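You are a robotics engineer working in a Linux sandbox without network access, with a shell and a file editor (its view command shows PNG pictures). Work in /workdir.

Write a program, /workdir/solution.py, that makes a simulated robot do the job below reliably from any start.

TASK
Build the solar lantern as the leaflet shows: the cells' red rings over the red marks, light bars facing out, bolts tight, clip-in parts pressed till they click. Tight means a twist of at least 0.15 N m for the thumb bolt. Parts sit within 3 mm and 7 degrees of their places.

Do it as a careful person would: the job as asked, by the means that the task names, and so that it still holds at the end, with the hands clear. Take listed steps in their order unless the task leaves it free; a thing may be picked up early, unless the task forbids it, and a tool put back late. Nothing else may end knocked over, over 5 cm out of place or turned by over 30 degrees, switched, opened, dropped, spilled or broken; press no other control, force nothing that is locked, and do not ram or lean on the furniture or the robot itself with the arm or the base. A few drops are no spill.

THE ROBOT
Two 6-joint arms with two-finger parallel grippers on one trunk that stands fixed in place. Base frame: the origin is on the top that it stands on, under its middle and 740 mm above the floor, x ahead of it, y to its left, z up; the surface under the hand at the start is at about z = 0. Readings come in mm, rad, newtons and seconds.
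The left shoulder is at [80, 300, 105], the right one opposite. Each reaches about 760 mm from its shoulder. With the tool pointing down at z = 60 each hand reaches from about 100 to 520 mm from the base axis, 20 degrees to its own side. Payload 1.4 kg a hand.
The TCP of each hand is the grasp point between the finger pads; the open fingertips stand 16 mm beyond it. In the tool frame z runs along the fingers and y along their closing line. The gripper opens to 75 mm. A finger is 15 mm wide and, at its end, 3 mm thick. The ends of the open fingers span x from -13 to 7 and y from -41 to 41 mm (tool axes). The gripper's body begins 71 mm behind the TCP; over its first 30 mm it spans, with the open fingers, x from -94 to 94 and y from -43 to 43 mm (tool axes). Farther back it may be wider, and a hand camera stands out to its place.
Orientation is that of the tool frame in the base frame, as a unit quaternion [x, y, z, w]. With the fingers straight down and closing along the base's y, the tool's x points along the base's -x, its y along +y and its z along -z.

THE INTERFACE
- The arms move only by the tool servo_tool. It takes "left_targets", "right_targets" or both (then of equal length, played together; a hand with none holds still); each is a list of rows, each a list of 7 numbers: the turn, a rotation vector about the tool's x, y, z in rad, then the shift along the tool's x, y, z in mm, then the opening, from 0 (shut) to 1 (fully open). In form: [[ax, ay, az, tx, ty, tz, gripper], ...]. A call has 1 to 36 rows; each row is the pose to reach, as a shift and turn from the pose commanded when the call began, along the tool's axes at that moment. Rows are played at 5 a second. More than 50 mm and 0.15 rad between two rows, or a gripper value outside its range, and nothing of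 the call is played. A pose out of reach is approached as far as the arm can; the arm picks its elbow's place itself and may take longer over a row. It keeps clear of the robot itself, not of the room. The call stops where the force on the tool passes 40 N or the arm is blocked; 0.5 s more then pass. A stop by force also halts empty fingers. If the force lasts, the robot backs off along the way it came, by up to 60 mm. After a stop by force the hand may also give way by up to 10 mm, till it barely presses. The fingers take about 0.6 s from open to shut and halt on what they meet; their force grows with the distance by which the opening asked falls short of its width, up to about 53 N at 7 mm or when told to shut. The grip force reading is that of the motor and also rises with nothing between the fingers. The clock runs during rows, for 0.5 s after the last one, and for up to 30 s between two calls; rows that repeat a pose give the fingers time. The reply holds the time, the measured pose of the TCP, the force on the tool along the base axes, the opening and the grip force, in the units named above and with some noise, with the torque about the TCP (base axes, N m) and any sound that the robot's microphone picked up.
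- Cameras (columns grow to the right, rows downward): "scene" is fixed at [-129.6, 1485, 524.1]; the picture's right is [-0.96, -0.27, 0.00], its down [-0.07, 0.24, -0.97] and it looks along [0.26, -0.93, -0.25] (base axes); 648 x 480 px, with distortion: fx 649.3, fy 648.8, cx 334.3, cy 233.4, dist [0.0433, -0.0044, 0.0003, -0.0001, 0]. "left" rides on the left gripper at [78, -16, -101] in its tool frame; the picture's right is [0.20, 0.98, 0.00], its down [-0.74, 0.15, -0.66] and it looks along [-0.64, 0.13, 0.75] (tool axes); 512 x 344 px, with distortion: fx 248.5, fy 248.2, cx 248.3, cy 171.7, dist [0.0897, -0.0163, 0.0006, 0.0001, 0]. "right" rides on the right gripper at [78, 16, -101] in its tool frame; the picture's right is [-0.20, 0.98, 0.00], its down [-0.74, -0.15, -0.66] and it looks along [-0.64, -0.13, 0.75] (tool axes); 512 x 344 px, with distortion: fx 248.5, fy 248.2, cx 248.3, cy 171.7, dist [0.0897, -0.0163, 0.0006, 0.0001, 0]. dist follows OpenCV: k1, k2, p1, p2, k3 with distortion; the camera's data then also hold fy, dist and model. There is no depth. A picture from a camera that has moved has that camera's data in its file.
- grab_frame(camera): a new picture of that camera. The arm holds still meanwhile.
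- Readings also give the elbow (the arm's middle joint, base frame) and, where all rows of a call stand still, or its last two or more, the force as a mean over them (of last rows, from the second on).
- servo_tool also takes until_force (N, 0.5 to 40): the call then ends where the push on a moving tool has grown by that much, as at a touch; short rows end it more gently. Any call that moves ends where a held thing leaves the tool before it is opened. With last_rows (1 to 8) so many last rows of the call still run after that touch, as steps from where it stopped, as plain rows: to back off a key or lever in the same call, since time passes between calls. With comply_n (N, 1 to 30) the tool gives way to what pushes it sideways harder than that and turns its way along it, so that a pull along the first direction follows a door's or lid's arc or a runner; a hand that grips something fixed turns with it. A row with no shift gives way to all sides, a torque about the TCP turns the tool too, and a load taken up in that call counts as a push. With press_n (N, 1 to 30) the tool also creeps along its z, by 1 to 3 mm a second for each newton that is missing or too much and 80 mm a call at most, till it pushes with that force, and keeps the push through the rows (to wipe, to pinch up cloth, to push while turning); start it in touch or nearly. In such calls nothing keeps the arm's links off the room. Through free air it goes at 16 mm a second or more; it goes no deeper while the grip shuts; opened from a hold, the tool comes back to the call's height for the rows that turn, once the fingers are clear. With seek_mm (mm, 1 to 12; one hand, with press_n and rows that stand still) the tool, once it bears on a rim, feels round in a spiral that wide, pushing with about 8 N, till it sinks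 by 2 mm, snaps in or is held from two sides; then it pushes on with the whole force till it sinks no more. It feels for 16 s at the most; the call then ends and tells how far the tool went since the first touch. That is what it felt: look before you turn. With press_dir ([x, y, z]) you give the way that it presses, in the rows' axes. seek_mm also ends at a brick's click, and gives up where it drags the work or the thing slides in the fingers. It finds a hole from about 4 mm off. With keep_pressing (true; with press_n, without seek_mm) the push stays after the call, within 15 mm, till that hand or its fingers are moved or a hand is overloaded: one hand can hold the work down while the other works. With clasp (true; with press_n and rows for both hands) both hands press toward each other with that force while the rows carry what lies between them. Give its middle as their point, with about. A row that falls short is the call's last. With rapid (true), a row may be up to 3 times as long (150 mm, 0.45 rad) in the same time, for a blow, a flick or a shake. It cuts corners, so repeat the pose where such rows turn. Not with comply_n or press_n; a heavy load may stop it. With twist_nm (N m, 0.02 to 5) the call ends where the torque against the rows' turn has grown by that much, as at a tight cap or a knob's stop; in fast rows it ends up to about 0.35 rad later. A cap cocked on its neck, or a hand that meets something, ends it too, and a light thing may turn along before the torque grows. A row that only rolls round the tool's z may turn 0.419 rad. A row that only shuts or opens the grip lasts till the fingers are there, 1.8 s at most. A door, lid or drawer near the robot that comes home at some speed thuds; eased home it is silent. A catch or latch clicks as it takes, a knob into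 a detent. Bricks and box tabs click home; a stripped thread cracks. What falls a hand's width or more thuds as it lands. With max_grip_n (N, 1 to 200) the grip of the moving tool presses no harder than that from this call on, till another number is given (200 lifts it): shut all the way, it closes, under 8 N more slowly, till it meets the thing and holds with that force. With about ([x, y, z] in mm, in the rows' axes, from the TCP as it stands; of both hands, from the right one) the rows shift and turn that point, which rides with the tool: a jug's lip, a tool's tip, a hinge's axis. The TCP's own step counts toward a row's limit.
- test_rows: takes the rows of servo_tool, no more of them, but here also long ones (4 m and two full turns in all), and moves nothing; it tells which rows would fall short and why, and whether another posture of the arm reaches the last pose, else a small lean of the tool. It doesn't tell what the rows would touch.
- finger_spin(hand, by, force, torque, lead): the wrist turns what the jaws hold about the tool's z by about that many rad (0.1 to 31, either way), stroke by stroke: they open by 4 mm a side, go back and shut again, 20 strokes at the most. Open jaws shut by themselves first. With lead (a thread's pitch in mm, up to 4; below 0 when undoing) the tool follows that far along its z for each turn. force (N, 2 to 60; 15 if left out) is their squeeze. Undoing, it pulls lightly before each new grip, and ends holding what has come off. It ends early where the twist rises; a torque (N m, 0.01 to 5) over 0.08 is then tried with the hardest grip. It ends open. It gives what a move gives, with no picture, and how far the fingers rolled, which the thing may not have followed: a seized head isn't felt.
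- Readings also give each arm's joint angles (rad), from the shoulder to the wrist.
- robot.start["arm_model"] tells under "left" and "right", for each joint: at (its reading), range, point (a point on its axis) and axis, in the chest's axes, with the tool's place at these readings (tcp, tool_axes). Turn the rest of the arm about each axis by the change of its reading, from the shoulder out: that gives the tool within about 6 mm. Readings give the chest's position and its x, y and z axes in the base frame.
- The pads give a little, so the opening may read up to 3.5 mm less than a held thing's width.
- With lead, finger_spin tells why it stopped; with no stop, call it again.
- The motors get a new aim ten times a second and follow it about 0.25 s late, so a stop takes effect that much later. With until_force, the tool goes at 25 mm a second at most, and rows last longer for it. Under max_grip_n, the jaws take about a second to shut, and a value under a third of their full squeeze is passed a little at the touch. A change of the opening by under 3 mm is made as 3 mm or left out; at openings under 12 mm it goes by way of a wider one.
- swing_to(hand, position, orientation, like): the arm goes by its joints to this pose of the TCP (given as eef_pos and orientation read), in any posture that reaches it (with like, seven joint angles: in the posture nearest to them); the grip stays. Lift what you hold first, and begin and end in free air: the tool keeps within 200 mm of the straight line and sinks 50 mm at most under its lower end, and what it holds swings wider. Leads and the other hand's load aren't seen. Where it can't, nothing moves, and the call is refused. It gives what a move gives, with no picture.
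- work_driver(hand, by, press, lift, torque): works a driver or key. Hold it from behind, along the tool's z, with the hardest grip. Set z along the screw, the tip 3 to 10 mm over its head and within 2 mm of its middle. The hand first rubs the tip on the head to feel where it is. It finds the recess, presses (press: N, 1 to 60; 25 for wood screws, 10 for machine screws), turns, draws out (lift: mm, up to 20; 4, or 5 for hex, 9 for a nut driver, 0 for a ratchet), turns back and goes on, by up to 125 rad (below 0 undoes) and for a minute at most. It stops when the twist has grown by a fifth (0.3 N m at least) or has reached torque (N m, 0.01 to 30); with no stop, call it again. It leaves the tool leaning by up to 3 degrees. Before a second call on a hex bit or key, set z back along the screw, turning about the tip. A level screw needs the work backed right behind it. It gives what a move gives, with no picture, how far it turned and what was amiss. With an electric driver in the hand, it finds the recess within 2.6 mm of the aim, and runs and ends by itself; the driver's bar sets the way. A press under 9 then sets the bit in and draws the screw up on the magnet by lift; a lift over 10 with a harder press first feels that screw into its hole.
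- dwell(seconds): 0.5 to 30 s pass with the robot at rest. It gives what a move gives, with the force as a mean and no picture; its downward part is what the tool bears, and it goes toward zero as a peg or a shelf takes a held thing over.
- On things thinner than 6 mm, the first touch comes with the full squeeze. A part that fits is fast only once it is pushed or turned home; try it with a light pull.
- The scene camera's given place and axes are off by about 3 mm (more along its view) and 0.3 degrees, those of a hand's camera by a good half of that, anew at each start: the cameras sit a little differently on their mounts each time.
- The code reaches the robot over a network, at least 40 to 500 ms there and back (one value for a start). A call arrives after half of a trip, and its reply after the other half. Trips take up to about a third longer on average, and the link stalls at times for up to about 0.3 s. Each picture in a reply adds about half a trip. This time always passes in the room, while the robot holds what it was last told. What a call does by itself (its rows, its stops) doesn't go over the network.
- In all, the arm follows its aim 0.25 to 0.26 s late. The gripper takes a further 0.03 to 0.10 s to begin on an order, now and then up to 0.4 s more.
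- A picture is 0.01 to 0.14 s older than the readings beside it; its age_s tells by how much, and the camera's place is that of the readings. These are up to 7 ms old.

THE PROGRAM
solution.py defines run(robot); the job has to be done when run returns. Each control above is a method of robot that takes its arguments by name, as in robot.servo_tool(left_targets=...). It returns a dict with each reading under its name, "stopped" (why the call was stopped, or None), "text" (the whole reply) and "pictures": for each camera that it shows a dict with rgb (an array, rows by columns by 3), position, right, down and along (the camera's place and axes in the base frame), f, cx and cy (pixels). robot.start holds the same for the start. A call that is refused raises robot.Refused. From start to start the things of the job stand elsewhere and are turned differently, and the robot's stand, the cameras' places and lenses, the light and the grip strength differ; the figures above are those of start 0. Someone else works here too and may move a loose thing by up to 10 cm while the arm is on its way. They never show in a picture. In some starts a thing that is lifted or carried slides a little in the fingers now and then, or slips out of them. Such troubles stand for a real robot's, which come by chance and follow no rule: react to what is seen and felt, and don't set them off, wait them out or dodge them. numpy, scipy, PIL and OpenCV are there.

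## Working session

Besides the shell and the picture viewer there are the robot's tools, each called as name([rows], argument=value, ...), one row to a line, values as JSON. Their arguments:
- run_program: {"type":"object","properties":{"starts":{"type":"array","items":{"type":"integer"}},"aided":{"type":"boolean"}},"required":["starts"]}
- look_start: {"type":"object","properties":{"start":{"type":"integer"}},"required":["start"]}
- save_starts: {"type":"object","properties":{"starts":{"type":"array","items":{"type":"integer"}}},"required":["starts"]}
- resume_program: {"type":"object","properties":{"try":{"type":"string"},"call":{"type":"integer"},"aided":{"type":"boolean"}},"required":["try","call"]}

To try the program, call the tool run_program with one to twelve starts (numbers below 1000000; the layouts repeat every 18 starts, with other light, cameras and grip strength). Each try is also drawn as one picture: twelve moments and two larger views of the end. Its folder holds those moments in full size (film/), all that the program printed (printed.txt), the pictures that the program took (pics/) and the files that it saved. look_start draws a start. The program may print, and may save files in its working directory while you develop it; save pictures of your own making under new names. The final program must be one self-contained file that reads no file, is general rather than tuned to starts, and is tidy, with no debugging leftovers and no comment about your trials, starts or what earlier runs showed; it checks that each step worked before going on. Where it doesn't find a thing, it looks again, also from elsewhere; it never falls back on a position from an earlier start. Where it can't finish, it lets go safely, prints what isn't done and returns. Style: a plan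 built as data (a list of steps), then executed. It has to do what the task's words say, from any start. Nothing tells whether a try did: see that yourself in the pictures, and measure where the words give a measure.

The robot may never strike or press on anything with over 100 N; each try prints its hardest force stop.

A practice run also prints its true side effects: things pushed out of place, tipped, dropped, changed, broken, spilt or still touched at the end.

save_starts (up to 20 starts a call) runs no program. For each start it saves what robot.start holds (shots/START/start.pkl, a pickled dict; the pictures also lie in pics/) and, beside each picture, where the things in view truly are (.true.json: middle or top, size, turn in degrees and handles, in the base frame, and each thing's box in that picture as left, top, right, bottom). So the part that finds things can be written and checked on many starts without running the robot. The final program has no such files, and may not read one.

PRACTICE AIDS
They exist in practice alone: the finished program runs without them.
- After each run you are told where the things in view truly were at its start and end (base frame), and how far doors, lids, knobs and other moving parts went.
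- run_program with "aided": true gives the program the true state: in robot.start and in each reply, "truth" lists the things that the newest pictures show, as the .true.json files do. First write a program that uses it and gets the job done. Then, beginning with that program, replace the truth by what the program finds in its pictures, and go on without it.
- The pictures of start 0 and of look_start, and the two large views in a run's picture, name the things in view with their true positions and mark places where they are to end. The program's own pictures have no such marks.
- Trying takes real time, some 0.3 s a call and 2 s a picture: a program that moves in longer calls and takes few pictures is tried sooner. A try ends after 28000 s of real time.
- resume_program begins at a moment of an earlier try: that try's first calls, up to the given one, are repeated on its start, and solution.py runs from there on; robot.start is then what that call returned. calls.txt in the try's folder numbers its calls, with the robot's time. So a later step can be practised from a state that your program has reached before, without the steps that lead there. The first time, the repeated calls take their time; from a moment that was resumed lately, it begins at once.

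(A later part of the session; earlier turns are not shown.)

```bash
cd /workdir && cat src/60_room.py src/65_grasps.py
```

```text
# ---------------------------------------------------------------- room to move

FAR = 20.0
TRUNK = np.array([(0, 0, z, 58) for z in range(0, 500, 40)], float)
STAND_BALLS = sum(link < 1 for link, *_ in LINK_BALLS)
UPPER_BALLS = sum(link < 2 for link, *_ in LINK_BALLS)


def ball_gaps(some, others):
    """The least gap between two sets of balls."""
    a, b = some[..., :3], others[..., :3]
    squares = (a ** 2).sum(-1)[..., None] + (b ** 2).sum(-1)[..., None, :] - 2 * a @ np.swapaxes(b, -1, -2)
    return (np.sqrt(np.maximum(squares, 0)) - some[..., 3:] - others[..., None, :, 3]).min((-1, -2))


def skin_balls(shape, place):
    return np.c_[apply(place, shape.skin), np.zeros(len(shape.skin))]


class Room:
    """The bench, the clutter and a list of (shape, pose); it tells how far an arm is from them, up to FAR."""

    def __init__(self, clutter, scene):
        self.clutter, self.scene = clutter, scene
        self.hazards = []

    def gaps(self, balls, floor=True):
        points, radii = balls[..., :3].reshape(-1, 3), balls[..., 3].ravel()
        gaps = np.minimum(points[:, 2] - radii if floor else FAR + 0 * radii, FAR)
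        if self.clutter:
            gaps = np.minimum(gaps, self.clutter.distance(points) - radii)
        low, high = (points - radii[:, None]).min(0) - FAR, (points + radii[:, None]).max(0) + FAR
        for shape, place in self.scene + self.hazards:
            middle = apply(place, shape.middle)
            if (middle + shape.reach < low).any() or (middle - shape.reach > high).any():
                continue
            local = apply(inv(place), points)
            over = np.maximum(np.maximum(shape.low - local, local - shape.high), 0)
            rows = np.flatnonzero(np.einsum('pk,pk->p', over, over) < np.maximum(gaps + radii, 1e-3) ** 2)
            if len(rows):
                gaps[rows] = np.minimum(gaps[rows], shape.distance(local[rows]) - radii[rows])
        return gaps.reshape(balls.shape[:-1]).min(-1)

    def arm_gaps(self, arm, joints, opening, load=None):
        """For rows of joint readings; the load is a set of balls in the tool's frame."""
        hand = hand_balls(arm.sign, opening)
        if load is not None:
            hand = np.concatenate([hand, np.broadcast_to(load, hand.shape[:-2] + load.shape)], -2)
        links, hand = arm.link_balls(joints), carried(arm.pose_at(joints), hand)
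        moving = np.concatenate([links[:, UPPER_BALLS - 2:], hand], 1)
        own = np.minimum(ball_gaps(hand[:, ::-3], links[:, :UPPER_BALLS]), ball_gaps(moving[:, ::-3], TRUNK))
        return np.minimum(self.gaps(moving), own - 10)


def arms_apart(arm, joints, opening, load=None):
    """How far an arm would be from the other one, as that stands now."""
    def coarse(each, balls, extra):
        fingers = len(LINK_BALLS) + 2 * len(FINGER_BALLS)
        rows = np.r_[:len(LINK_BALLS), len(LINK_BALLS):fingers:5, fingers:balls.shape[-2]]
        return balls[..., rows, :] if extra is None else np.concatenate([balls[..., rows, :], extra], -2)

    other = arm.other
    own = coarse(arm, arm.balls(joints, opening), None if load is None else carried(arm.pose_at(joints), load[::4]))
    held = skin_balls(other.held.shape, other.held.pose())[::4] if other.held else None
    return ball_gaps(own, coarse(other, other.balls(other.joints, other.width), held))


SWEEP = np.array([450, 500, 380, 300, 240, 130])  # about how far the hand's parts go for a rad of each joint


def posture(arm, swivel, radius, height, lean, roll):
    return arm.joints_for(arm.base @ rot_z(swivel) @ shift(radius, 0, height) @ rot_y(-lean) @ rot_z(roll) @ DOWN)


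def waypoints(arm, start, end):
    """Postures by way of which an arm may get round things: its two ends raised, and high ones between."""
    points = []
    for joints in (start, end):
        tool = arm.pose_at(joints)
        points += [joints - (0, 0.1 * k, 0.04 * k, 0, 0, 0) for k in (1, 2, 4)]
        points += [arm.joints_for(shift(z=rise) @ tool) for rise in (30, 70)]
        points += [arm.joints_for(tool @ shift(z=-back)) for back in (30, 70)]
        for radius, height, lean in ((230, 170, 10), (260, 240, 30), (330, 320, 50)):
            high = posture(arm, arm.sign * joints[0] / DEG, radius, height, lean, 0)
            points += [np.r_[joints[0], high[1:5], other[5]] for other in (start, end)]
    points += [(start + end) / 2 - (0, 0.15 * k, 0.05 * k, 0, 0, 0) for k in (1, 2, 3)]
    return [joints for joints in points if joint_room(joints) > 0]


def find_route(room, arm, end, opening, load=None):
    """Corners in joint space from where an arm is to the end, clear of all; None if there are none."""
    def gaps(rows):
        return np.minimum(room.arm_gaps(arm, rows, opening, load), arms_apart(arm, rows, opening, load) - 25)

    nodes = np.array([arm.joints, end] + waypoints(arm, arm.joints, end))
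    at_nodes = gaps(nodes)
    if arms_apart(arm, nodes[1:2], opening, load)[0] < min(30, arms_apart(arm, nodes[:1], opening, load)[0] - 1):
        return None
    lengths = norm((nodes[:, None] - nodes) * SWEEP)
    for margin in (16.0, 9.0, 4.0):
        costs = lengths + 60
        blocked = np.r_[False, False, at_nodes[2:] < np.minimum(margin, at_nodes[:2].min() + 0.1 * lengths[2:, :2].min(1))]
        costs[blocked] = costs[:, blocked] = np.inf
        clear = set()
        for _ in range(70):
            before = dijkstra(costs, indices=0, return_predecessors=True)[1]
            if before[1] < 0:
                break
            chain = [1]
            while chain[0]:
                chain.insert(0, before[chain[0]])
            for a, b in zip(chain, chain[1:]):
                if (a, b) in clear:
                    continue
                rows = np.linspace(nodes[a], nodes[b], 3 + int(lengths[a, b] / 18))
                allowed = at_nodes[:2] - 2 + 0.1 * norm((rows[:, None] - nodes[:2]) * SWEEP)
                if (gaps(rows) < np.minimum(allowed.min(1), margin)).any():
                    costs[a, b] = costs[b, a] = np.inf
                    break
                clear.add((a, b))
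            else:
                return list(nodes[chain])
    return None


@functools.cache
def some_postures(sign):
    """A fixed cloud of joint readings with the hand looking down or outward."""
    swivel, radius, height, lean, side, roll = np.random.default_rng(0).uniform(
        (-110, 110, 50, -15, -35, -112), (110, 560, 400, 85, 35, 112), (90000, 6)).T
    tools = spin(2, swivel * DEG) @ spin(1, -lean * DEG) @ spin(0, side * DEG) @ spin(2, roll * DEG) @ DOWN
    tools[:, :3, 3] = np.c_[radius * np.cos(swivel * DEG), radius * np.sin(swivel * DEG), height]
    joints = solve_joints(sign, tools)
    return joints[joint_room(joints) > 0.03]


def viewpoints(room, arm, points, span=190, pitch=40, unlike=()):
    """Joint readings from which an arm's camera sees some points well, the best first.

    It should look down on them by about pitch degrees, and from another side than the cameras that are unlike."""
    joints = some_postures(arm.sign)
    middle = points.mean(0)
    joints = joints[np.abs(wrap(arm.sign * joints[:, 0] / DEG - yaw_of(pose(np.outer(middle - arm.base[:3, 3], EX))))) < 70]
    cameras = arm.pose_at(joints) @ arm.camera.local
    ahead = (middle - cameras[:, None, :3, 3]) @ cameras[:, :3, :3]
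    rows = np.flatnonzero((ahead[:, 0, 2] > 0.75 * norm(ahead[:, 0])) & (norm(ahead[:, 0]) < 2.4 * span))
    joints, eyes = joints[rows], cameras[rows, :3, 3]
    ahead = (points - eyes[:, None]) @ cameras[rows, :3, :3]
    x, y = np.moveaxis(ahead[..., :2] / np.maximum(ahead[..., 2:], 1), -1, 0)
    shown = (np.abs(x) < 0.88) & (np.abs(y) < 0.6) & (np.abs(x) > 0.55 * (y + 0.24))
    toward = unit(eyes - middle)
    costs = (6 * (1 - shown.mean(1)) + 2 * (x ** 2 + y ** 2).mean(1) + 3 * np.abs(np.log(norm(eyes - middle) / span))
             + ((np.arcsin(toward[:, 2]) / DEG - pitch) / 22) ** 2 + norm((joints - arm.joints) * SWEEP) / 900)
    for eye in unlike:
        costs += 3 * (toward @ unit(eye - middle)) ** 4
    rows = np.argsort(costs)[:400]
    for batch in np.array_split(rows, 4) if len(rows) > 4 else ():
        batch = batch[(room.arm_gaps(arm, joints[batch], arm.opening) > 17)
                      & (arms_apart(arm, joints[batch], arm.opening) > 60)][:40]
        others = arm.other.balls(arm.other.joints, arm.other.width)
        for k in batch:
            rays, ranges = unit(points - eyes[k]), norm(points - eyes[k])
            along = np.clip(rays @ (others[:, :3] - eyes[k]).T, 0, ranges[:, None])
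            hidden = (norm(eyes[k] + along[..., None] * rays[:, None] - others[:, :3]) < others[:, 3]).any(1)
            hidden |= trace(room.scene, eyes[k], rays)[0] < ranges - 12
            costs[k] += 6 * (hidden & shown[k]).mean()
        yield from joints[batch[np.argsort(costs[batch])][:4]]
# ---------------------------------------------------------------- where and how a part is gripped

Pinch = namedtuple('Pinch', 'at axis width cost', defaults=(0.0,))
PINCHES = {
    'foot': [Pinch((x, 0, 7), EY, 56, abs(x) / 20) for x in (-30, 0, 30)],
    'cell': [Pinch((0, 0, 3.5), EX, 65), Pinch((0, 0, 0), EY, 18.4, 2)],
    'board': [Pinch((0, 0, 6), EX, 13), Pinch((0, 0, 6), EY, 13, 0.5)],
    'deck': [Pinch((x, 0, 11), EY, 56, abs(x) / 12) for x in (-25, 0, 25)],
    'stopper': [Pinch((0, 0, 10), EY, 20), Pinch((0, 0, 10), EX, 12)],
    'knob': [Pinch((0, 0, 9), EY, 15.4)],
    'core': [Pinch((0, 0, z), EY, 29.4) for z in (20, 29)],
    'bar': [Pinch((0, 0, z), axis, width, (47 - z) / 25) for z in (30, 39, 47) for axis, width in ((EX, 12), (EY, 3))],
    'globe': [Pinch((0, 0, z), EY, 49.2) for z in (42, 60)],
    'disc': [Pinch((0, 0, 13), EY, 49)],
    'pillar': [Pinch((0, 0, z), EY, 14) for z in (45, 60, 75)],
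    'roof': [Pinch((x, 0, 8), EY, 56, abs(x) / 12) for x in (-25, 0, 25)],
    'bolt': [Pinch((0, 0, 134), EY, 22)] + [Pinch((0, 0, z), EY, 5, 1.5) for z in (60, 85, 110)],
    'panel': [Pinch((0, 0, 2), EY, 44), Pinch((0, 0, 2), EX, 66, 1)],
    'handle': [Pinch((0, 0, 35), EZ, 9.5), Pinch((0, 0, 35), EY, 12.2)]
              + [Pinch((x, 0, 18), EX, 11.4, 2) for x in (-41.5, 41.5)],
}
PAD = np.array([(x, 0, z) for z in np.arange(-12.5, TIP, 1.5) for x in np.arange(-19, 7, 1.5)
                if x > np.interp(-z, -FINGER[:, 0], FINGER[:, 1])])
Grasps = namedtuple('Grasps', 'tool at width back cost')
Option = namedtuple('Option', 'cost tool opening extra')
Move = namedtuple('Move', 'cost arm hold width back pick place')


def twins_of(kind):
    """The turns that leave a part as it is."""
    return spin(2, np.arange(0, 360, 360 / (LOOKS[kind].turns or 24)) * DEG)


def nearest_twin(kind, place, like):
    """Of those turns, the one that makes a part's pose most like another."""
    wanted = place[:3, :3].T @ like[:3, :3]
    return max(twins_of(kind), key=lambda twin: np.trace(twin[:3, :3].T @ wanted))


@functools.cache
def grasps_of(kind):
    """Tool poses in a part's frame. Each has the place and width of its grip, and how far to back off to be clear."""
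    shape, found = SHAPES[kind], []
    hands = {pinch.width: hand_balls(1, pinch.width + 4) for pinch in PINCHES[kind]}
    for pinch, angle, reach in itertools.product(PINCHES[kind], range(0, 360, 6), (1.5, 3, 5, 9, 15)):
        across = EZ if pinch.axis[2] == 0 else EY
        along = -turn(pinch.axis * angle * DEG) @ across
        for way in (1, -1) if LOOKS[kind].turns % 2 else (1,):
            tool = pose(np.c_[np.cross(way * pinch.axis, along), way * pinch.axis, along], pinch.at - along * (TIP - reach))
            balls = carried(tool, hands[pinch.width])
            if (shape.distance(balls[:, :3]) - balls[:, 3] < np.where(balls[:, 3] > 15, 2, 0.5)).any():
                continue
            sides = [shape.distance(apply(tool, PAD + side * EY * (pinch.width / 2 - 0.7))) < 0 for side in (-1, 1)]
            touched = PAD[sides[0] & sides[1]]
            if len(touched) < 6:
                continue
            local = apply(inv(tool), shape.skin)
            between = local[(np.abs(local[:, 1]) < pinch.width / 2 + 8) & (np.abs(local[:, 0] + 5) < 22), 2]
            back = TIP + 14 - max(np.r_[between, TIP - reach].min(), -35)
            cost = pinch.cost + 9 / np.sqrt(touched.var(0).sum()) + 1.5 / min(reach, 7) + 0.5 * (1 + along[2])
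            found.append((tool, pinch.at, pinch.width, back, cost))
    return Grasps(*map(np.array, zip(*found)))


def reach_costs(arm, *stages):
    """The cost of an arm's passing through tool poses; infinite where it cannot."""
    room = np.min([joint_room(arm.joints_for(tools)) for tools in np.broadcast_arrays(*stages)], 0)
    return np.where(room > 0.005, 0.03 / (np.abs(room) + 0.012), np.inf)


def gap_costs(gaps, least):
    return np.where(gaps > least, 2.5 / (np.maximum(gaps - least, 0) + 1), np.inf)


def raised(tools, heights):
    out = tools + np.zeros(np.shape(heights) + (1, 1))
    out[..., 2, 3] += heights
    return out


def backed(tools, lengths):
    out = tools.copy()
    out[..., :3, 3] -= tools[..., :3, 2] * np.asarray(lengths)[..., None]
    return out


class Pick:
    """The ways of taking a part from where it lies. Extra is the skew of the fingers against its faces."""

    def __init__(self, room, kind, place, lift):
        self.room, self.lift = Room(room.clutter, room.scene + [(SHAPES[kind], place)]), lift
        self.without = room
        self.twins = place @ twins_of(kind)
        self.extras = np.array([0, 8, -8, 16, -16] if LOOKS[kind].turns else [0])

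    def survey(self, arm, grasps):
        """Tool poses and their costs without regard to collisions, by grasp, twin and extra."""
        pivots = np.array([shift(*apply(inv(tool), at)) for tool, at in zip(grasps.tool, grasps.at)])[:, None]
        skewed = grasps.tool[:, None] @ pivots @ spin(0, self.extras * DEG) @ np.linalg.inv(pivots)
        tools = self.twins[:, None] @ skewed[:, None]
        costs = np.full(tools.shape[:3], np.inf)
        rows = (tools[..., 2, 2] < 0.2) & (tools[..., 2, 3] > 3)
        backs = np.broadcast_to(grasps.back[:, None, None], rows.shape)[rows]
        costs[rows] = reach_costs(arm, tools[rows], backed(tools[rows], backs), raised(tools[rows], self.lift))
        return tools, costs + np.abs(self.extras) / 3 + (1 + tools[..., 2, 2])

    def check(self, arm, tools, widths, backs, _):
        """The costs of collisions and the openings to use."""
        costs, openings = np.full(len(tools), np.inf), widths.copy()
        for slack, price in ((18, 0), (11, 0.5), (6, 2)):
            rows = np.flatnonzero(costs > price + 0.8)
            wide = np.minimum(widths[rows] + slack, FULL_OPENING)
            trial = price + gap_costs(self.room.arm_gaps(arm, arm.joints_for(tools[rows]), wide), 0.8) if len(rows) else 0
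            better = trial < costs[rows]
            costs[rows], openings[rows] = np.minimum(trial, costs[rows]), np.where(better, wide, openings[rows])
        for share in (0.5, 1):
            for room, stage, wide in ((self.room, backed(tools, share * backs), openings),
                                      (self.without, raised(tools, share * self.lift), widths)):
                rows = np.flatnonzero(np.isfinite(costs))
                if len(rows):
                    costs[rows] += 0.4 * gap_costs(room.arm_gaps(arm, arm.joints_for(stage[rows]), wide[rows]), 0.8)
        return costs, openings


class Place:
    """The ways of lowering a part to one of some goals. Extra is the height over the goal at which it is let go."""

    def __init__(self, room, kind, goals, hover, drop):
        self.room, self.hover, self.kind = room, hover, kind
        self.twins = (np.array(goals)[:, None] @ twins_of(kind)).reshape(-1, 4, 4)
        self.extras = np.unique(np.linspace(0, drop, 4))

    def survey(self, arm, grasps):
        seated = self.twins @ grasps.tool[:, None]
        tools = raised(seated[:, :, None], self.extras)
        costs = np.full(tools.shape[:3], np.inf)
        rows = (seated[..., 2, 2] < 0.2) & (seated[..., 2, 3] > -self.extras[-1])
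        backs = np.broadcast_to(grasps.back[:, None], rows.shape)[rows]
        lowest = tools[rows][:, len(self.extras) // 2]
        costs[rows] = reach_costs(arm, raised(seated[rows], self.hover), lowest, backed(lowest, backs))[:, None]
        return tools, costs + 2 * self.extras / max(self.extras[-1], 1) + 2 * (1 + tools[..., 2, 2])

    def check(self, arm, tools, widths, backs, extras):
        costs, openings = np.full(len(tools), np.inf), widths.copy()
        widest = np.maximum(widths, 22 * (self.kind == 'bolt'))
        for slack, price in ((12, 0), (6, 0.5), (3.5, 1.5)):
            rows = np.flatnonzero(costs > price + 0.8)
            wide = np.minimum(widest[rows] + slack, FULL_OPENING)
            trial = price + gap_costs(self.room.arm_gaps(arm, arm.joints_for(tools[rows]), wide), 0.5) if len(rows) else 0
            better = trial < costs[rows]
            costs[rows], openings[rows] = np.minimum(trial, costs[rows]), np.where(better, wide, openings[rows])
        rows = np.flatnonzero(np.isfinite(costs))
        if len(rows):
            gaps = self.room.arm_gaps(arm, arm.joints_for(tools[rows]), np.maximum(widths[rows] - 2, 0))
            costs[rows] += 1.2 * np.maximum(2.5 - gaps, 0)
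        for share in (0.5, 1):
            for stage, wide in ((backed(tools, share * backs), openings), (raised(tools, share * (self.hover - extras)), widths)):
                rows = np.flatnonzero(np.isfinite(costs))
                if len(rows):
                    joints = np.nan_to_num(arm.joints_for(stage[rows]))
                    costs[rows] += 0.4 * gap_costs(self.room.arm_gaps(arm, joints, wide[rows]), 0.5)
        return costs, openings


def best_options(end, arm, grasps, rows, tools, costs, most=12):
    """For each of some grasps, its best way at one end of a move."""
    flat = costs[rows].reshape(len(rows), -1)
    chosen = [(k, column) for k, line in enumerate(flat)
              for column in spread_over(np.argsort(line)[:np.isfinite(line).sum()], most)]
    which, columns = np.array(chosen).T
    tools = tools[rows].reshape(len(rows), -1, 4, 4)[which, columns]
    extras = end.extras[columns % len(end.extras)]
    more, openings = end.check(arm, tools, grasps.width[rows][which], grasps.back[rows][which], extras)
    options = [Option(*values) for values in zip(flat[which, columns] + more, tools, openings, extras)]
    return [min((option for option, owner in zip(options, which) if owner == k), key=lambda option: option.cost)
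            for k in range(len(rows))]


def spread_over(values, most):
    return values[np.unique(np.linspace(0, len(values) - 1, most).astype(int))]


def some_grasps(kind, most=800):
    grasps = grasps_of(kind)
    rows = np.random.default_rng(0).permutation(len(grasps.cost))[:most]
    return Grasps(*[column[rows] for column in grasps])


def end_costs(end, arm, grasps):
    """The cost of each grasp at one end of a move."""
    tools, costs = end.survey(arm, grasps)
    totals = costs.min((1, 2))
    rows = np.flatnonzero(np.isfinite(totals))
    if len(rows):
        totals[rows] = [option.cost for option in best_options(end, arm, grasps, rows, tools, costs, 4)]
    return totals


def spot_costs(arm, kind, grasps, costs, spots, seat, scene, hover, drop=0):
    """For each spot, the least cost of a grasp on a part that sits in a scene there. The grasps have their own costs."""
    twins = twins_of(kind)[::1 if LOOKS[kind].turns else 3]
    local = raised(seat @ twins @ grasps.tool[:, None], drop)
    which, twin = np.nonzero(np.isfinite(costs)[:, None] & (local[..., 2, 2] < 0.2))
    if not len(which):
        return np.full(len(spots), np.inf)
    local = local[which, twin]
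    gaps = Room(None, scene).gaps(carried(local, hand_balls(arm.sign, grasps.width[which] + 5)))
    costs = costs[which] + gap_costs(gaps, 0.5) + 2 * (1 + local[:, 2, 2])
    rows = np.argsort(costs)[:np.isfinite(costs).sum()]
    rows = np.r_[rows[:25], spread_over(rows[25:], 75)] if len(rows) > 100 else rows
    tools = spots[:, None] @ local[rows]
    reach = reach_costs(arm, tools, raised(tools, hover - drop), backed(tools, grasps.back[which[rows]]))
    return (costs[rows] + reach).min(1, initial=np.inf)


def plan_move(arms, grasps, pick, place, limit=np.inf):
    """The cheapest way for an arm to take a part and to put it down; either end may be None."""
    best = None
    for arm in arms:
        surveys = [end and end.survey(arm, grasps) for end in (pick, place)]
        bounds = grasps.cost + sum(survey[1].min((1, 2)) + 0.5 for survey in surveys if survey)
        order = np.argsort(bounds)
        for first in range(0, len(order), 16):
            rows = order[first:first + 16]
            rows = rows[bounds[rows] < limit - 0.3]
            if not len(rows):
                break
            totals, ends = grasps.cost[rows], []
            for end, survey in zip((pick, place), surveys):
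                options = np.full(len(rows), None)
                open_rows = np.flatnonzero(totals < limit)
                if end and len(open_rows):
                    for k, option in zip(open_rows, best_options(end, arm, grasps, rows[open_rows], *survey)):
                        options[k] = option
                        totals[k] += option.cost
                ends.append(options)
            k = np.argmin(totals)
            if totals[k] < limit:
                limit, row = totals[k], rows[k]
                best = Move(limit, arm, grasps.tool[row], grasps.width[row], grasps.back[row], ends[0][k], ends[1][k])
    return best


def plan_poke(room, arm, point):
    """The best tool pose for pressing down on a point with the shut fingers: cost, arm, pose and the touching spot."""
    heading, lean, side = np.meshgrid(np.arange(0, 360, 15), np.arange(-60, 61, 10), (0, 12, -12, 24, -24))
    tools = (spin(2, heading * DEG) @ spin(1, lean * DEG) @ spin(0, side * DEG) @ DOWN).reshape(-1, 4, 4)
    tips = np.c_[0.5 - 5.5 * np.tanh(12 * tools[:, 2, 0]), -2.6 * np.tanh(12 * tools[:, 2, 1]), np.full(len(tools), TIP)]
    tools[:, :3, 3] = point - np.einsum('nij,nj->ni', tools[:, :3, :3], tips)
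    costs = reach_costs(arm, tools, raised(tools, 14)) + 8 * (1 + tools[:, 2, 2]) + np.abs(side.ravel()) / 12
    rows = np.argsort(costs)[:min(150, np.isfinite(costs).sum())]
    if not len(rows):
        return np.inf, arm, DOWN, None
    costs = costs[rows] + gap_costs(room.arm_gaps(arm, arm.joints_for(raised(tools[rows], 6)), 0.0), 3)
    best = rows[np.argmin(costs)]
    return costs.min(), arm, tools[best], tips[best]
```

```bash
cd /workdir && cat src/70_bench.py src/35_parts.py
```

```text
# ---------------------------------------------------------------- looking about and getting about

SURVEY = {  # swivel, radius and roll of each hand for the first look at the bench
    'left': [(45, 230, -50), (15, 290, 0), (30, 290, 50), (15, 230, 50), (-30, 170, -50), (-60, 230, 50), (-45, 290, 100)],
    'right': [(-30, 170, -50), (0, 230, -100), (15, 170, -50), (45, 290, -100), (15, 290, 0), (30, 230, 50), (-15, 170, 100)],
}
LOOSE_KINDS = ('deck', 'foot', 'roof', 'tray', 'pillar rack', 'bar rack', 'handle', 'disc', 'globe', 'core', 'stopper', 'knob')
IN_SEAT = spread_of(0.5, 0.5, 0.4, 0.7, 0.7, 1)
HALF_TURN = rot_z(180)


class Trouble(Exception):
    """The job cannot go on."""


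class Bench:
    """The robot with all that it knows of the bench."""

    def __init__(self, robot):
        self.robot, self.belief, self.clutter = robot, Belief(), Clutter()
        left, right = self.arms = [Arm(robot, self.belief, side) for side in SURVEY]
        left.other, right.other = right, left
        self.things = [Thing(self.belief, kind) for kind in LOOSE_KINDS]
        for holder in [self.one(kind) for kind in SEATS]:
            for kind, seat in SEATS[holder.kind]:
                self.things.append(Thing(self.belief, kind))
                self.things[-1].put(holder, seat, IN_SEAT)
                self.things[-1].homes = [(holder, seat)]
        for kind, seat in SPARE_SEATS.items():
            self.one(kind).homes = [(self.one('tray'), seat)]
        self.eyes = Eyes(self.belief, self.things)
        self.hazards, self.marks = [], []

    def one(self, kind):
        return next(thing for thing in self.things if thing.kind == kind)

    def family(self, thing):
        """A thing and all that it carries."""
        return [thing] + [each for other in self.things if other.parent is thing for each in self.family(other)]

    def lose(self, thing):
        for each in self.family(thing):
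            each.known = False
        thing.lose()

    def room(self, *without):
        room = Room(self.clutter, [(thing.shape, thing.pose()) for thing in self.things
                                   if thing.known and thing not in without])
        room.hazards = self.hazards
        return room

    def load(self, arm):
        return arm.held and np.vstack([skin_balls(thing.shape, inv(arm.hand.pose()) @ thing.pose())
                                       for thing in self.family(arm.held)])

    def rest_posture(self, arm):
        return posture(arm, -25 * arm.sign, 210, 200, 20, 0)

    def go(self, arm, joints, opening):
        """Takes an arm to some joint readings round all that is known. None tells that there is no way."""
        room = self.room(*self.family(arm.held) if arm.held else ())
        route = find_route(room, arm, joints, arm.width if arm.held else max(opening, arm.opening), self.load(arm))
        if route is None:
            return None
        if arm.adrift:
            arm.anchor()
        return arm.follow(arm.joint_line(route), opening) and norm((arm.joints - joints) * SWEEP) < 15

    def park(self, arm):
        rest = self.rest_posture(arm)
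        return norm(arm.joints - rest) > 0.1 and self.go(arm, rest, arm.opening) is not None

    def travel(self, arm, joints, opening=None):
        """Like go, but a free hand that is in the way makes room. Tells whether the arm got there."""
        for _ in range(3):
            arrived = self.go(arm, joints, arm.opening if opening is None else opening)
            if arrived:
                return True
            if (arm.other.held or not self.park(arm.other)) and arrived is None:
                break
        return False

    def snap(self, arm):
        reply = self.robot.grab_frame(camera=arm.side)
        for each in self.arms:
            each.settle()
        return View(arm, reply['pictures'][arm.side])

    def view_of(self, arm, points, **wishes):
        """Takes a free hand's camera to where it sees some points. Gives the picture, or None."""
        for joints in itertools.islice(viewpoints(self.room(), arm, points, **wishes), 4):
            if self.travel(arm, joints, 0):
                return self.snap(arm)
        return None

    def look_over(self):
        """Pictures of the whole bench, before anything is known of it."""
        views = []
        for arm in self.arms:
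            arm.anchor()
            arm.follow(arm.joint_line([arm.joints, posture(arm, arm.sign * arm.joints[0] / DEG, 240, 200, 15, 0)]), 0)
        for arm in self.arms:
            for swivel, radius, roll in SURVEY[arm.side]:
                arm.follow(arm.joint_line([arm.joints, posture(arm, swivel, radius, 200, 15, roll)]))
                views.append(self.snap(arm))
            arm.follow(arm.joint_line([arm.joints, self.rest_posture(arm)]))
        return views

    def survey(self):
        views = self.look_over()
        for arm in self.arms:
            self.eyes.gauge(arm, np.mean([view.picture.rgb for view in views if view.arm is arm], 0), 0, (16, 12, 8, 5, 3))
            self.eyes.gauge(arm, self.robot.start['pictures'][arm.side]['rgb'], self.robot.start[arm.side + '_gripper_width'],
                            (8, 6, 4, 3))
        for kind in LOOSE_KINDS:
            self.find(views, self.one(kind), LOOKS[kind].rests[:1])
        for view in views:
            self.clutter.note(view, self.things)
        for thing in self.things:
            if thing.known:
                self.read_details(views, thing)
        return views

    def looks_of(self, thing):
        """A lantern shows its topmost plate, and a holder that has been half emptied shows its own grey."""
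        family = self.family(thing)
        plates = [each for each in family[1:] if each.looks.paint == 'green']
        if plates:
            spot = apply(inv(thing.pose()) @ plates[-1].pose(), plates[-1].looks.spot)
            return thing.looks._replace(paint='green', spot=spot, area=5000)
        if len(family) <= len(SEATS.get(thing.kind, ())):
            return thing.looks._replace(paint='grey', spot=thing.shape.high * EZ, area=3.5 * thing.shape.high[:2].prod())
        return thing.looks

    def find(self, views, thing, rests):
        """Looks in some pictures for a thing, with all that it carries."""
        for holder, seat in thing.homes:
            if holder.known:
                before = self.belief.save()
                thing.put(holder, seat, IN_SEAT)
                thing.known = True
                scores = [self.eyes.observe(view, thing) or 0 for view in self.eyes.best_views(views, thing, 3)]
                if scores and np.mean(scores) > 0.5:
                    return True
                self.belief.restore(before)
        family, own = self.family(thing), (thing.shape, thing.looks)
        thing.looks = self.looks_of(thing)
        thing.shape = Shape(*[solid.moved(inv(thing.pose()) @ each.pose()) for each in family for solid in each.shape.solids])
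        for each in family:
            each.known = False
        found = self.eyes.find(views, thing, rests)
        thing.shape, thing.looks = own
        for each in family:
            each.known = found
        return found

    def search_views(self, near):
        """Pictures of ever wider rings round a place, then of the whole bench, patch by patch."""
        patches = [(near, radius, span) for radius, span in ((60, 220), (110, 260), (130, 300))] if near is not None else []
        patches += [((x, y), 110, 300) for y in (130, -100, 360, -330, 590) for x in (150, 400)]
        eyes = []
        for middle, radius, span in patches:
            points = np.array([(middle[0] + r * np.cos(a), middle[1] + r * np.sin(a), 12)
                               for r in (radius / 2, radius) for a in np.arange(8) * np.pi / 4])
            free = [arm for arm in self.arms if not arm.held]
            for arm in sorted(free, key=lambda arm: norm(arm.base[:2, 3] - middle[:2])):
                view = self.view_of(arm, points, span=span, pitch=58, unlike=eyes[-2:])
                if view:
                    eyes.append(view.camera()[:3, 3])
                    yield view
                    break

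    def locate(self, thing):
        """Looks for a thing from one place after another, and keeps off the places where it may stand."""
        if thing.last_seen is not None:
            height = max((each.pose()[2, 3] - thing.pose()[2, 3] + each.shape.high[2]) for each in self.family(thing))
            self.hazards = [(Shape(rod('dark', 200 + 2 * thing.shape.reach, 0, height)), shift(*thing.last_seen[:2]))]
        views = []
        for view in self.search_views(thing.last_seen):
            views.append(view)
            if self.find(views[-3:], thing, thing.looks.rests):
                self.read_details(views, thing)
                for each in self.family(thing):
                    self.clutter.excuse(each)
                break
        self.hazards = []
        return thing.known

    def read_details(self, views, thing):
        """Settles which way round a thing lies, and where the foot has its red marks. Tells whether it was mistaken."""
        if thing.kind in ('deck', 'cell', 'bar'):
            turned, lead = self.eyes.prefer(views, thing, [(thing.shape, UPRIGHT), (thing.shape, HALF_TURN)])
            thing.lead += -lead if turned else lead
            if thing.lead < -0.02:
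                thing.turn_about(HALF_TURN)
                thing.lead *= -1
                return True
        if thing.kind == 'foot' and len(self.family(thing)) == 1:
            self.marks = []
            for y in CELL_YS:
                places = [(CELL_X + way * MARK_OFFSET, y) for way in (1, -1)]
                self.marks.append(places[self.eyes.prefer(views, thing, [(foot_shape([xy]), UPRIGHT) for xy in places])[0]])
            thing.shape = foot_shape(self.marks)
        return False
# ---------------------------------------------------------------- the kit

def foot_shape(marks=()):
    """The foot; marks are the x and y of its red marks."""
    pockets = [Prism('black', 67.6, 19.1, 5.7, 20, x=CELL_X, y=y, light=0.75) for y in CELL_YS]
    pockets.append(Prism('black', 23.6, 41.6, 12.2, 20, x=38, light=0.85))
    return Shape(
        Prism('black', 140, 56, 0, 15, 12.2, holes=pockets),
        *[rod('brass', 11, 15, 20, x=x, holes=[rod('dark', 6, 10, 25, x=x)]) for x in BOLT_XS],
        *[Prism('steel', 1, 8, 5.7, 15.2, x=CELL_X + end, y=y) for y in CELL_YS for end in (-33.5, 33.5)],
        *[Prism('red', 13.5, 16.3, 1, 5.9, x=x, y=y) for x, y in marks])


def deck_shape():
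    holes = [Prism('grey', 5.8, 13.4, 13.5, 30, x=-38, light=0.4), rod('dark', 7.4, -1, 30, x=38)]
    holes += [rod('green', 5.8, -1, 30, x=x, light=0.25) for x in BOLT_XS]
    return Shape(
        Prism('green', 140, 56, 0, 20.4, 12.4, holes=holes),
        rod('white', 42.3, 20.4, 24.7), Prism('brass', 9.7, 9.7, 24.7, 39),
        *[rod('green', 19, 20.4, 28.1, x=x, holes=[rod('green', 14.6, 10, 40, x=x, light=0.6)]) for x in BOLT_XS])


def core_shape():
    slots = [Prism('alloy', 18.4, 5.6, 0, 38, y=11.9, frame=rot_z(side),
                   holes=[Prism('alloy', 15.1, 3.9, 2, 39, y=11.05, frame=rot_z(side), light=0.8),
                          Prism('alloy', 8.7, 6, 2, 39, y=15, frame=rot_z(side), light=0.8)])
             for side in range(0, 360, 90)]
    return Shape(Prism('alloy', 18.3, 18.3, 0, 38, holes=[Prism('dark', 10.3, 10.3, -1, 39, light=3)]), *slots)


def roof_shape():
    holes = [Prism('green', 67.4, 45.1, 14.4, 20, light=0.85)]
    holes += [rod('green', 7.7, -1, 20, x=x, light=0.25) for x in (-42, 42)]
    holes += [rod('green', 6, -1, 20, x=x, light=0.25) for x in BOLT_XS]
    return Shape(Prism('green', 140, 56, 0, 16, 12, holes=holes),
                 *[Prism('copper', 6.5, 8.5, 13, 14.5, x=x) for x in (-22, 22)])


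def handle_shape():
    flat = rot_x(90)
    gaps = [Prism('yellow', 71.6, 50.3, -20, 20, 2, y=5.15, frame=flat), Prism('yellow', 120, 30, -30, 0)]
    return Shape(Prism('yellow', 94.4, 59.8, -6.1, 6.1, 8.2, y=9.9, frame=flat, holes=gaps),
                 *[rod('yellow', 7, -7.6, 0, x=x) for x in (-42, 42)])


def tray_shape():
    holes = [Prism('dark', 67.8, 18.7, 7, 20, x=-52.3, y=y, light=3) for y in (-44.6, -8.4)]
    holes += [rod('dark', 7.8, 3, 20, x=x, y=38.5, light=3) for x in (2.3, 86.3)]
    holes.append(Prism('dark', 6, 13.5, 3, 20, x=72.5, y=-31.8, light=3))
    return Shape(Prism('tray', 192.6, 128.5, 0, 12.6, 4, holes=holes))


CELL_X, CELL_YS, MARK_OFFSET, BOLT_XS = -10.2, (-11.1, 11.1), 24.6, (-60, 60)
SHAPES = {
    'foot': foot_shape(),
    'cell': Shape(rod('purple', 18.4, -32.5, 32.5, frame=rot_y(90)), rod('red', 18.5, 18.2, 27, frame=rot_y(90))),
    'board': Shape(Prism('blue', 22, 40, 0, 2), Prism('steel', 13, 13, 2, 10, light=1.15), rod('steel', 5.9, 10, 34),
                   *[Prism('black', 7, 7, 2, 3.3, x=-4 * side, y=13 * side) for side in (-1, 1)]),
    'deck': deck_shape(),
    'stopper': Shape(Prism('red', 12, 20, 5.8, 14), Prism('red', 5.6, 12.8, 0, 5.8)),
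    'knob': Shape(rod('black', 15.4, 0, 15)),
    'core': core_shape(),
    'bar': Shape(Prism('steel', 12, 3, 0, 52), Prism('amber', 7.2, 0.2, 3, 48.3, y=-1.5)),
    'globe': Shape(rod('glass', 49.2, 0, 74, holes=[rod('glass', 43.4, -1, 75)])),
    'disc': Shape(rod('steel', 49, 9, 17), rod('steel', 38, 0, 9)),
    'pillar': Shape(rod('yellow', 14, 0, 88, holes=[rod('yellow', 6, -1, 90, light=0.3)])),
    'roof': roof_shape(),
    'bolt': Shape(rod('black', 22, 127.8, 140), rod('shank', 5, 0, 127.8)),
    'panel': Shape(Prism('navy', 66, 44, 0, 3.8)),
    'handle': handle_shape(),
    'tray': tray_shape(),
    'bar rack': Shape(Prism('grey', 170.4, 44, 0, 17.6, 3)),
    'pillar rack': Shape(Prism('grey', 192.6, 56, 0, 31.6, 3)),
}

SEATS = {  # where the parts are kept in their holders
    'tray': [('cell', shift(-52.3, -44.8, 16.4)), ('cell', shift(-52.3, -8.6, 16.4) @ rot_z(180)),
             ('board', shift(24, -32, 20.4)), ('panel', shift(-52.3, 38.4, 20))],
    'bar rack': [('bar', shift(x, 0, 3)) for x in (-63, -21, 21, 63)],
    'pillar rack': [('pillar', shift(-75, 0, 10)), ('pillar', shift(-27, 0, 10)),
                    ('bolt', shift(24, 0, 4)), ('bolt', shift(76, 0, 4))],
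}
SPARE_SEATS = {'handle': shift(44.3, 38.5, 12.6), 'stopper': shift(72.5, -31.8, 6.8)}  # in the tray
UPRIGHT, OVER, ON_SIDE, ON_END = np.eye(4), rot_x(180), rot_x(90), rot_y(90)

# How a kind is found: its telling colour, the place and area (mm2) of that colour, in how many turns about z
# it looks the same (0: it is round), and the ways in which it can lie on the bench, the usual one first.
Looks = namedtuple('Looks', 'paint spot area turns rests')
LOOKS = {
    'deck': Looks('green', (0, 0, 15), 6500, 1, [UPRIGHT, OVER]),
    'foot': Looks('black', (0, 0, 12), 6500, 1, [UPRIGHT]),
    'roof': Looks('green', (0, 0, 12), 7000, 2, [UPRIGHT, OVER]),
    'tray': Looks('purple', (-52.3, -26.7, 18), 900, 1, [UPRIGHT]),
    'pillar rack': Looks('yellow', (-51, 0, 65), 750, 1, [UPRIGHT]),
    'bar rack': Looks('grey', (0, 0, 14), 6000, 1, [UPRIGHT]),
    'handle': Looks('yellow', (0, 0, 26), 2000, 2, [ON_SIDE]),
    'disc': Looks('grey', (0, 0, 16), 1500, 0, [UPRIGHT, OVER]),
    'globe': Looks('glass', (0, 0, 37), 2500, 0, [UPRIGHT, ON_END]),
    'core': Looks('grey', (0, 0, 28), 350, 4, [UPRIGHT, ON_END]),
    'stopper': Looks('red', (0, 0, 8), 300, 2, [ON_END, OVER, UPRIGHT, ON_SIDE]),
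    'knob': Looks('black', (0, 0, 8), 260, 0, [UPRIGHT, ON_END]),
    'cell': Looks('purple', (-7, 0, 0), 900, 1, [UPRIGHT]),
    'board': Looks('blue', (0, 0, 2), 400, 2, [UPRIGHT]),
    'bar': Looks('yellow', (0, 0, 26), 300, 1, [rot_x(-90), ON_SIDE]),
    'pillar': Looks('yellow', (0, 0, 44), 1100, 0, [ON_END, UPRIGHT]),
    'bolt': Looks('black', (0, 0, 134), 330, 0, [rot_y(86.3)]),
    'panel': Looks('navy', (0, 0, 3), 2200, 2, [UPRIGHT]),
}
```

```bash
cd /workdir && cat dev/lg.sh; cat dev/dbg.py; cat dev/x_run.py; ls runs | tail -8
```

```text
#!/bin/bash
# lg.sh RUN:START first last [egrep -v pattern]
r=${1%%:*}; s=${1##*:}; [ "$r" = "$1" ] && s='*'
cat $(ls -d /workdir/runs/$(printf %03d $((10#$r)))_start$s | tail -1)/dbg.txt | awk -v a=${2:-0} -v b=${3:-99999} '($1+0>=a && $1+0<=b) || $1+0==0' | egrep -v "${4:-XXXX}" | cut -c1-${W:-170}
import pickle,os,io,time,zlib,traceback
np.set_printoptions(precision=1,suppress=True,linewidth=200)
DBG={'n':0,'robot':None,'t0':time.time(),'seen':[],'b':None,'mute':0,'truth':{}}
def fmt(x):
    if isinstance(x,np.ndarray): return str(x).replace('  ',' ').replace('[ ','[')
    if isinstance(x,(float,np.floating)): return f'{x:.2f}'
    if isinstance(x,(list,tuple)) and not hasattr(x,'_fields'): return '['+' '.join(map(fmt,x))+']'
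    if isinstance(x,Move):
        f=lambda o:f'lean {np.degrees(np.arccos(-o.tool[2,2])):.0f} x{o.extra:.0f} o{o.opening:.0f} c{o.cost:.1f}' if o else '-'
        return f'{x.arm.side} c{x.cost:.1f} w{x.width:.0f} | {f(x.pick)} | {f(x.place)}'
    if isinstance(x,Thing): return x.kind
    if isinstance(x,Arm): return x.side
    return str(x)
def twd(m): t=twist_of(m); return np.r_[t[:3],t[3:]/DEG]
def now(): return DBG['robot'].count+DBG['n'] if DBG['robot'] else 0
def dbg(tag,*a):
    flush()
    with open('dbg.txt','a') as f: print(now(),tag,*map(fmt,a),file=f)
def flush():
    seen,DBG['seen']=DBG['seen'],[]; b=DBG['b']
    for view in dict.fromkeys(s[0] for s in seen):
        own=[s for s in seen if s[0] is view]; things=[s[1] for s in own]; os.makedirs('ov',exist_ok=True)
        pickle.dump(dict(arm=view.arm.side,cam=own[-1][4],width=view.width,hand=own[-1][5],other=view.other_hand_state,pic=view.call,
            things=[(t.kind,p,t in things,None) for t,p in own[-1][6]],doubts=[(s[1].kind,s[7],s[8]) for s in own],
            lens=(view.picture.focal,view.picture.centre,view.picture.dist),last=own[-1][9]),open(f'ov/{view.call:04d}_{view.arm.side[0]}_{now()-view.call}.pkl','wb'))
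        with open('dbg.txt','a') as f: print(view.call,'see',view.arm.side[0],'; '.join(f"{s[1].kind} {fmt(s[2])}"+(f" {fmt(s[3])}" if s[3] is not None and (norm(s[3][:3])>0.9 or norm(s[3][3:])>1.5) else '') for s in own),file=f)
class Rec:
    "logs every call"
    def __init__(s,robot): s.r=robot; s.start=robot.start; s.Refused=robot.Refused; s.log=[]; s.count=0; DBG['robot']=s; s.note(robot.start)
    def note(s,r):
        if r.get('truth'): DBG['truth']=r['truth']
    def __getattr__(s,name):
        if name.startswith('__'): raise AttributeError(name)
        f=getattr(s.r,name)
        def g(**kw):
            flush(); s.count+=1
            try: r=f(**kw)
            except s.Refused as e: s.log.append((now(),name,kw,{'refused':str(e)})); dbg('REFUSED',name,e); raise
            s.log.append((now(),name,kw,{k:v for k,v in r.items() if k!='pictures'})); s.note(r)
            x=[l for l in r['text'].split('\n') if l and not l.startswith(('time','left_','right_','chest','stops so far')) and 'joints allow' not in l]
            if x and name!='grab_frame': dbg('#',' | '.join(x)[:300])
            return r
        return g
    def save(s): flush(); pickle.dump(s.log,open('log.pkl','wb'))
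class Pk(pickle.Pickler):
    def persistent_id(s,o):
        if isinstance(o,Rec): return ('robot',0)
        if isinstance(o,type) and globals().get(o.__name__) is o and o.__module__==Rec.__module__: return ('g',o.__name__)
        if isinstance(o,Shape):
            for k,v in SHAPES.items():
                if v is o: return ('shape',k)
        if isinstance(o,Looks):
            for k,v in LOOKS.items():
                if v is o: return ('looks',k)
        if isinstance(o,np.ndarray) and o.shape==GRID_SIZE: return ('none',0)
class Upk(pickle.Unpickler):
    def persistent_load(s,p): return DBG['robot'] if p[0]=='robot' else globals()[p[1]] if p[0]=='g' else SHAPES[p[1]] if p[0]=='shape' else LOOKS[p[1]] if p[0]=='looks' else None
def keep_state(b,tag):
    os.makedirs('st',exist_ok=True); f=io.BytesIO(); Pk(f).dump(b); open(f'st/{now():04d}.pkl','wb').write(zlib.compress(f.getvalue(),1))
    dbg('STATE',tag,f"t={time.time()-DBG['t0']:.0f} cpu={time.process_time():.0f}")
def load_state(path):
    DBG['n']=int(os.path.basename(path)[:4]); b=DBG['b']=Upk(io.BytesIO(zlib.decompress(open(path,'rb').read()))).load()
    b.foot.shape=foot_shape(b.marks)
    return b
def wrap_(owner,name,pre=None,post=None,mute=False):
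    f=getattr(owner,name); static=isinstance(vars(owner).get(name),staticmethod)
    def g(*a,**k):
        c=pre and pre(*a,**k); DBG['mute']+=mute
        try: r=f(*a,**k)
        finally: DBG['mute']-=mute
        if post: post(c,r,*a,**k)
        return r
    setattr(owner,name,staticmethod(g) if static else g)
def true_of(thing):
    "truth beside belief, relative to the true foot"
    b=DBG['b']; T=DBG['truth']; key={'bolt':'thumb bolt'}.get(thing.kind,thing.kind)
    xs=[x for x in T if key in x['name'].split() or x['name'].endswith(key)]; xs=[x for x in xs if x['name'].endswith('rack')==thing.kind.endswith('rack')]
    if not xs: return 'no truth'
    x=min(xs,key=lambda x:norm(np.array(x['centre'])-thing.middle())); f=[x for x in T if x['name'].endswith('foot')]
    out=f"true {x['centre']} yaw {x['yaw']} tilt {x.get('tilt')} (belief {fmt(thing.middle())} {yaw_of(thing.pose()):.0f})"
    if f and thing is not b.foot: out+=f" on foot {fmt(apply(inv(shift(*f[0]['centre'][:2])@rot_z(f[0]['yaw'])),x['centre']))}"
    return out
def patch():
    def view_post(c,r,s,arm,data): s.call=now(); s.other_hand_state=arm.other.hand.pose(),arm.other.width
    wrap_(View,'__init__',None,view_post)
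    def ob_pre(s,view,thing,*a,**k): cam=view.camera(); return inv(cam)@thing.pose(),s.belief.doubt(thing,view.arm.camera)
    def ob_post(c,r,s,view,thing,*a,**k):
        if r is None or DBG['mute']: return
        cam=view.camera(); mid=shift(*thing.shape.middle)
        DBG['seen'].append((view,thing,r,twd(inv(c[0]@mid)@inv(cam)@thing.pose()@mid),cam,view.arm.hand.pose(),[(t,t.pose()) for t in s.things if t.known or t is thing],c[0],c[1],thing.pose()))
    wrap_(Eyes,'observe',ob_pre,ob_post)
    wrap_(Setback,'__init__',lambda s,*a:dbg('SETBACK',*a)); wrap_(Trouble,'__init__',lambda s,*a:dbg('TROUBLE',*a))
    wrap_(Bench,'find',None,lambda c,r,s,v,t,rests:(r or len(v)>5) and dbg('find',t,r,true_of(t) if r else '') ,mute=True)
    wrap_(Bench,'locate',lambda s,t:dbg('LOCATE',t,t.last_seen,true_of(t)))
    wrap_(Bench,'read_details',None,lambda c,r,s,v,t:t.kind in('deck','cell','bar','foot') and (r or abs(t.lead)<0.1) and dbg('lead',t,t.lead,r,s.marks if t.kind=='foot' else ''))
    wrap_(Bench,'travel',None,lambda c,r,s,arm,*a:r or dbg('NO TRAVEL',arm))
    wrap_(Bench,'view_of',None,lambda c,r,s,arm,*a,**k:r or dbg('no view',arm))
    wrap_(Builder,'attempt',lambda s,name,*a:keep_state(s,'before '+name))
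    wrap_(Builder,'recover',lambda s:any(not t.known for t in s.things) and keep_state(s,'recover'))
    wrap_(Builder,'relay',lambda s,p,st:dbg('relay',p),lambda c,r,*a:r or dbg('NO RELAY'))
    wrap_(Builder,'put_aside',lambda s,arm:dbg('put aside',arm,arm.held))
    wrap_(Builder,'lay_down',lambda s,m:dbg('lay down',m,m.place.tool[:3,3]))
    wrap_(Hands,'take',lambda s,p,m:dbg('take',p,m,true_of(p)),lambda c,r,s,p,m:dbg('held',f'w {m.arm.width:.1f}',true_of(p)))
    wrap_(Hands,'push',lambda arm,f,*a:arm.hand.pose(),lambda c,r,arm,f,*a:dbg('push',f,arm.hand.pose()[:3,3]-c[:3,3]))
    wrap_(Hands,'poke',lambda s,p,f:dbg('poke',f))
    wrap_(Fitting,'insert',lambda s:dbg('insert','doubt',s.doubt()))
    wrap_(Fitting,'lower',None,lambda c,r,s,aside,low:dbg('peck',np.array(aside),'->',twd(inv(s.goal())@s.part.pose()),'lowest',float(low)))
    wrap_(Fitting,'misfit',None,lambda c,r,s:dbg('misfit',r,'click' if s.clicked() else '',true_of(s.part)))
    wrap_(Screwing,'__init__',None,lambda c,r,s,*a:dbg('screw',s.arm,len(s.tools),f'lean {np.degrees(np.arccos(-s.tools[0][2,2])):.0f}'))
    wrap_(Screwing,'sweep',None,lambda c,r,s:dbg('sweep',r,f'w {s.arm.width:.1f} head {s.head()[2,3]:.1f}',true_of(s.bolt).split('(')[0]))
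    wrap_(Screwing,'tighten',None,lambda c,r,s:dbg('tighten',r))
RESUME=None
plain_run,plain_init=run,Builder.__init__
def run(robot):
    R=Rec(robot); patch()
    wrap_(Builder,'__init__',None,lambda c,r,s,robot:DBG.update(b=s))
    try:
        if RESUME:
            b=load_state(RESUME)
            for step in PLAN:
                if step.name not in b.placed: b.attempt(step.name,b.do,step)
            b.stand_back()
        else: plain_run(R)
    except Exception: dbg('CRASH',traceback.format_exc()); print(traceback.format_exc()[-600:])
    finally:
        R.save()
        if DBG['b']: keep_state(DBG['b'],'end')
020_start0
021_start0
022_start0
022_start1
022_start2
022_start3
022_start4
022_start6
```

```bash
cd /workdir && d=$(ls -d runs/022*2* | head -3); echo $d; grep -n "light bar" runs/022*start2*/dbg.txt 2>/dev/null | head -30
```

```text
runs/022_start2
154:301 STATE before light bar 1 t=649 cpu=94
168:330 STATE before light bar 2 t=700 cpu=98
185:366 STATE before light bar 3 t=771 cpu=103
231:396 TROUBLE light bar 3 failed time after time
```

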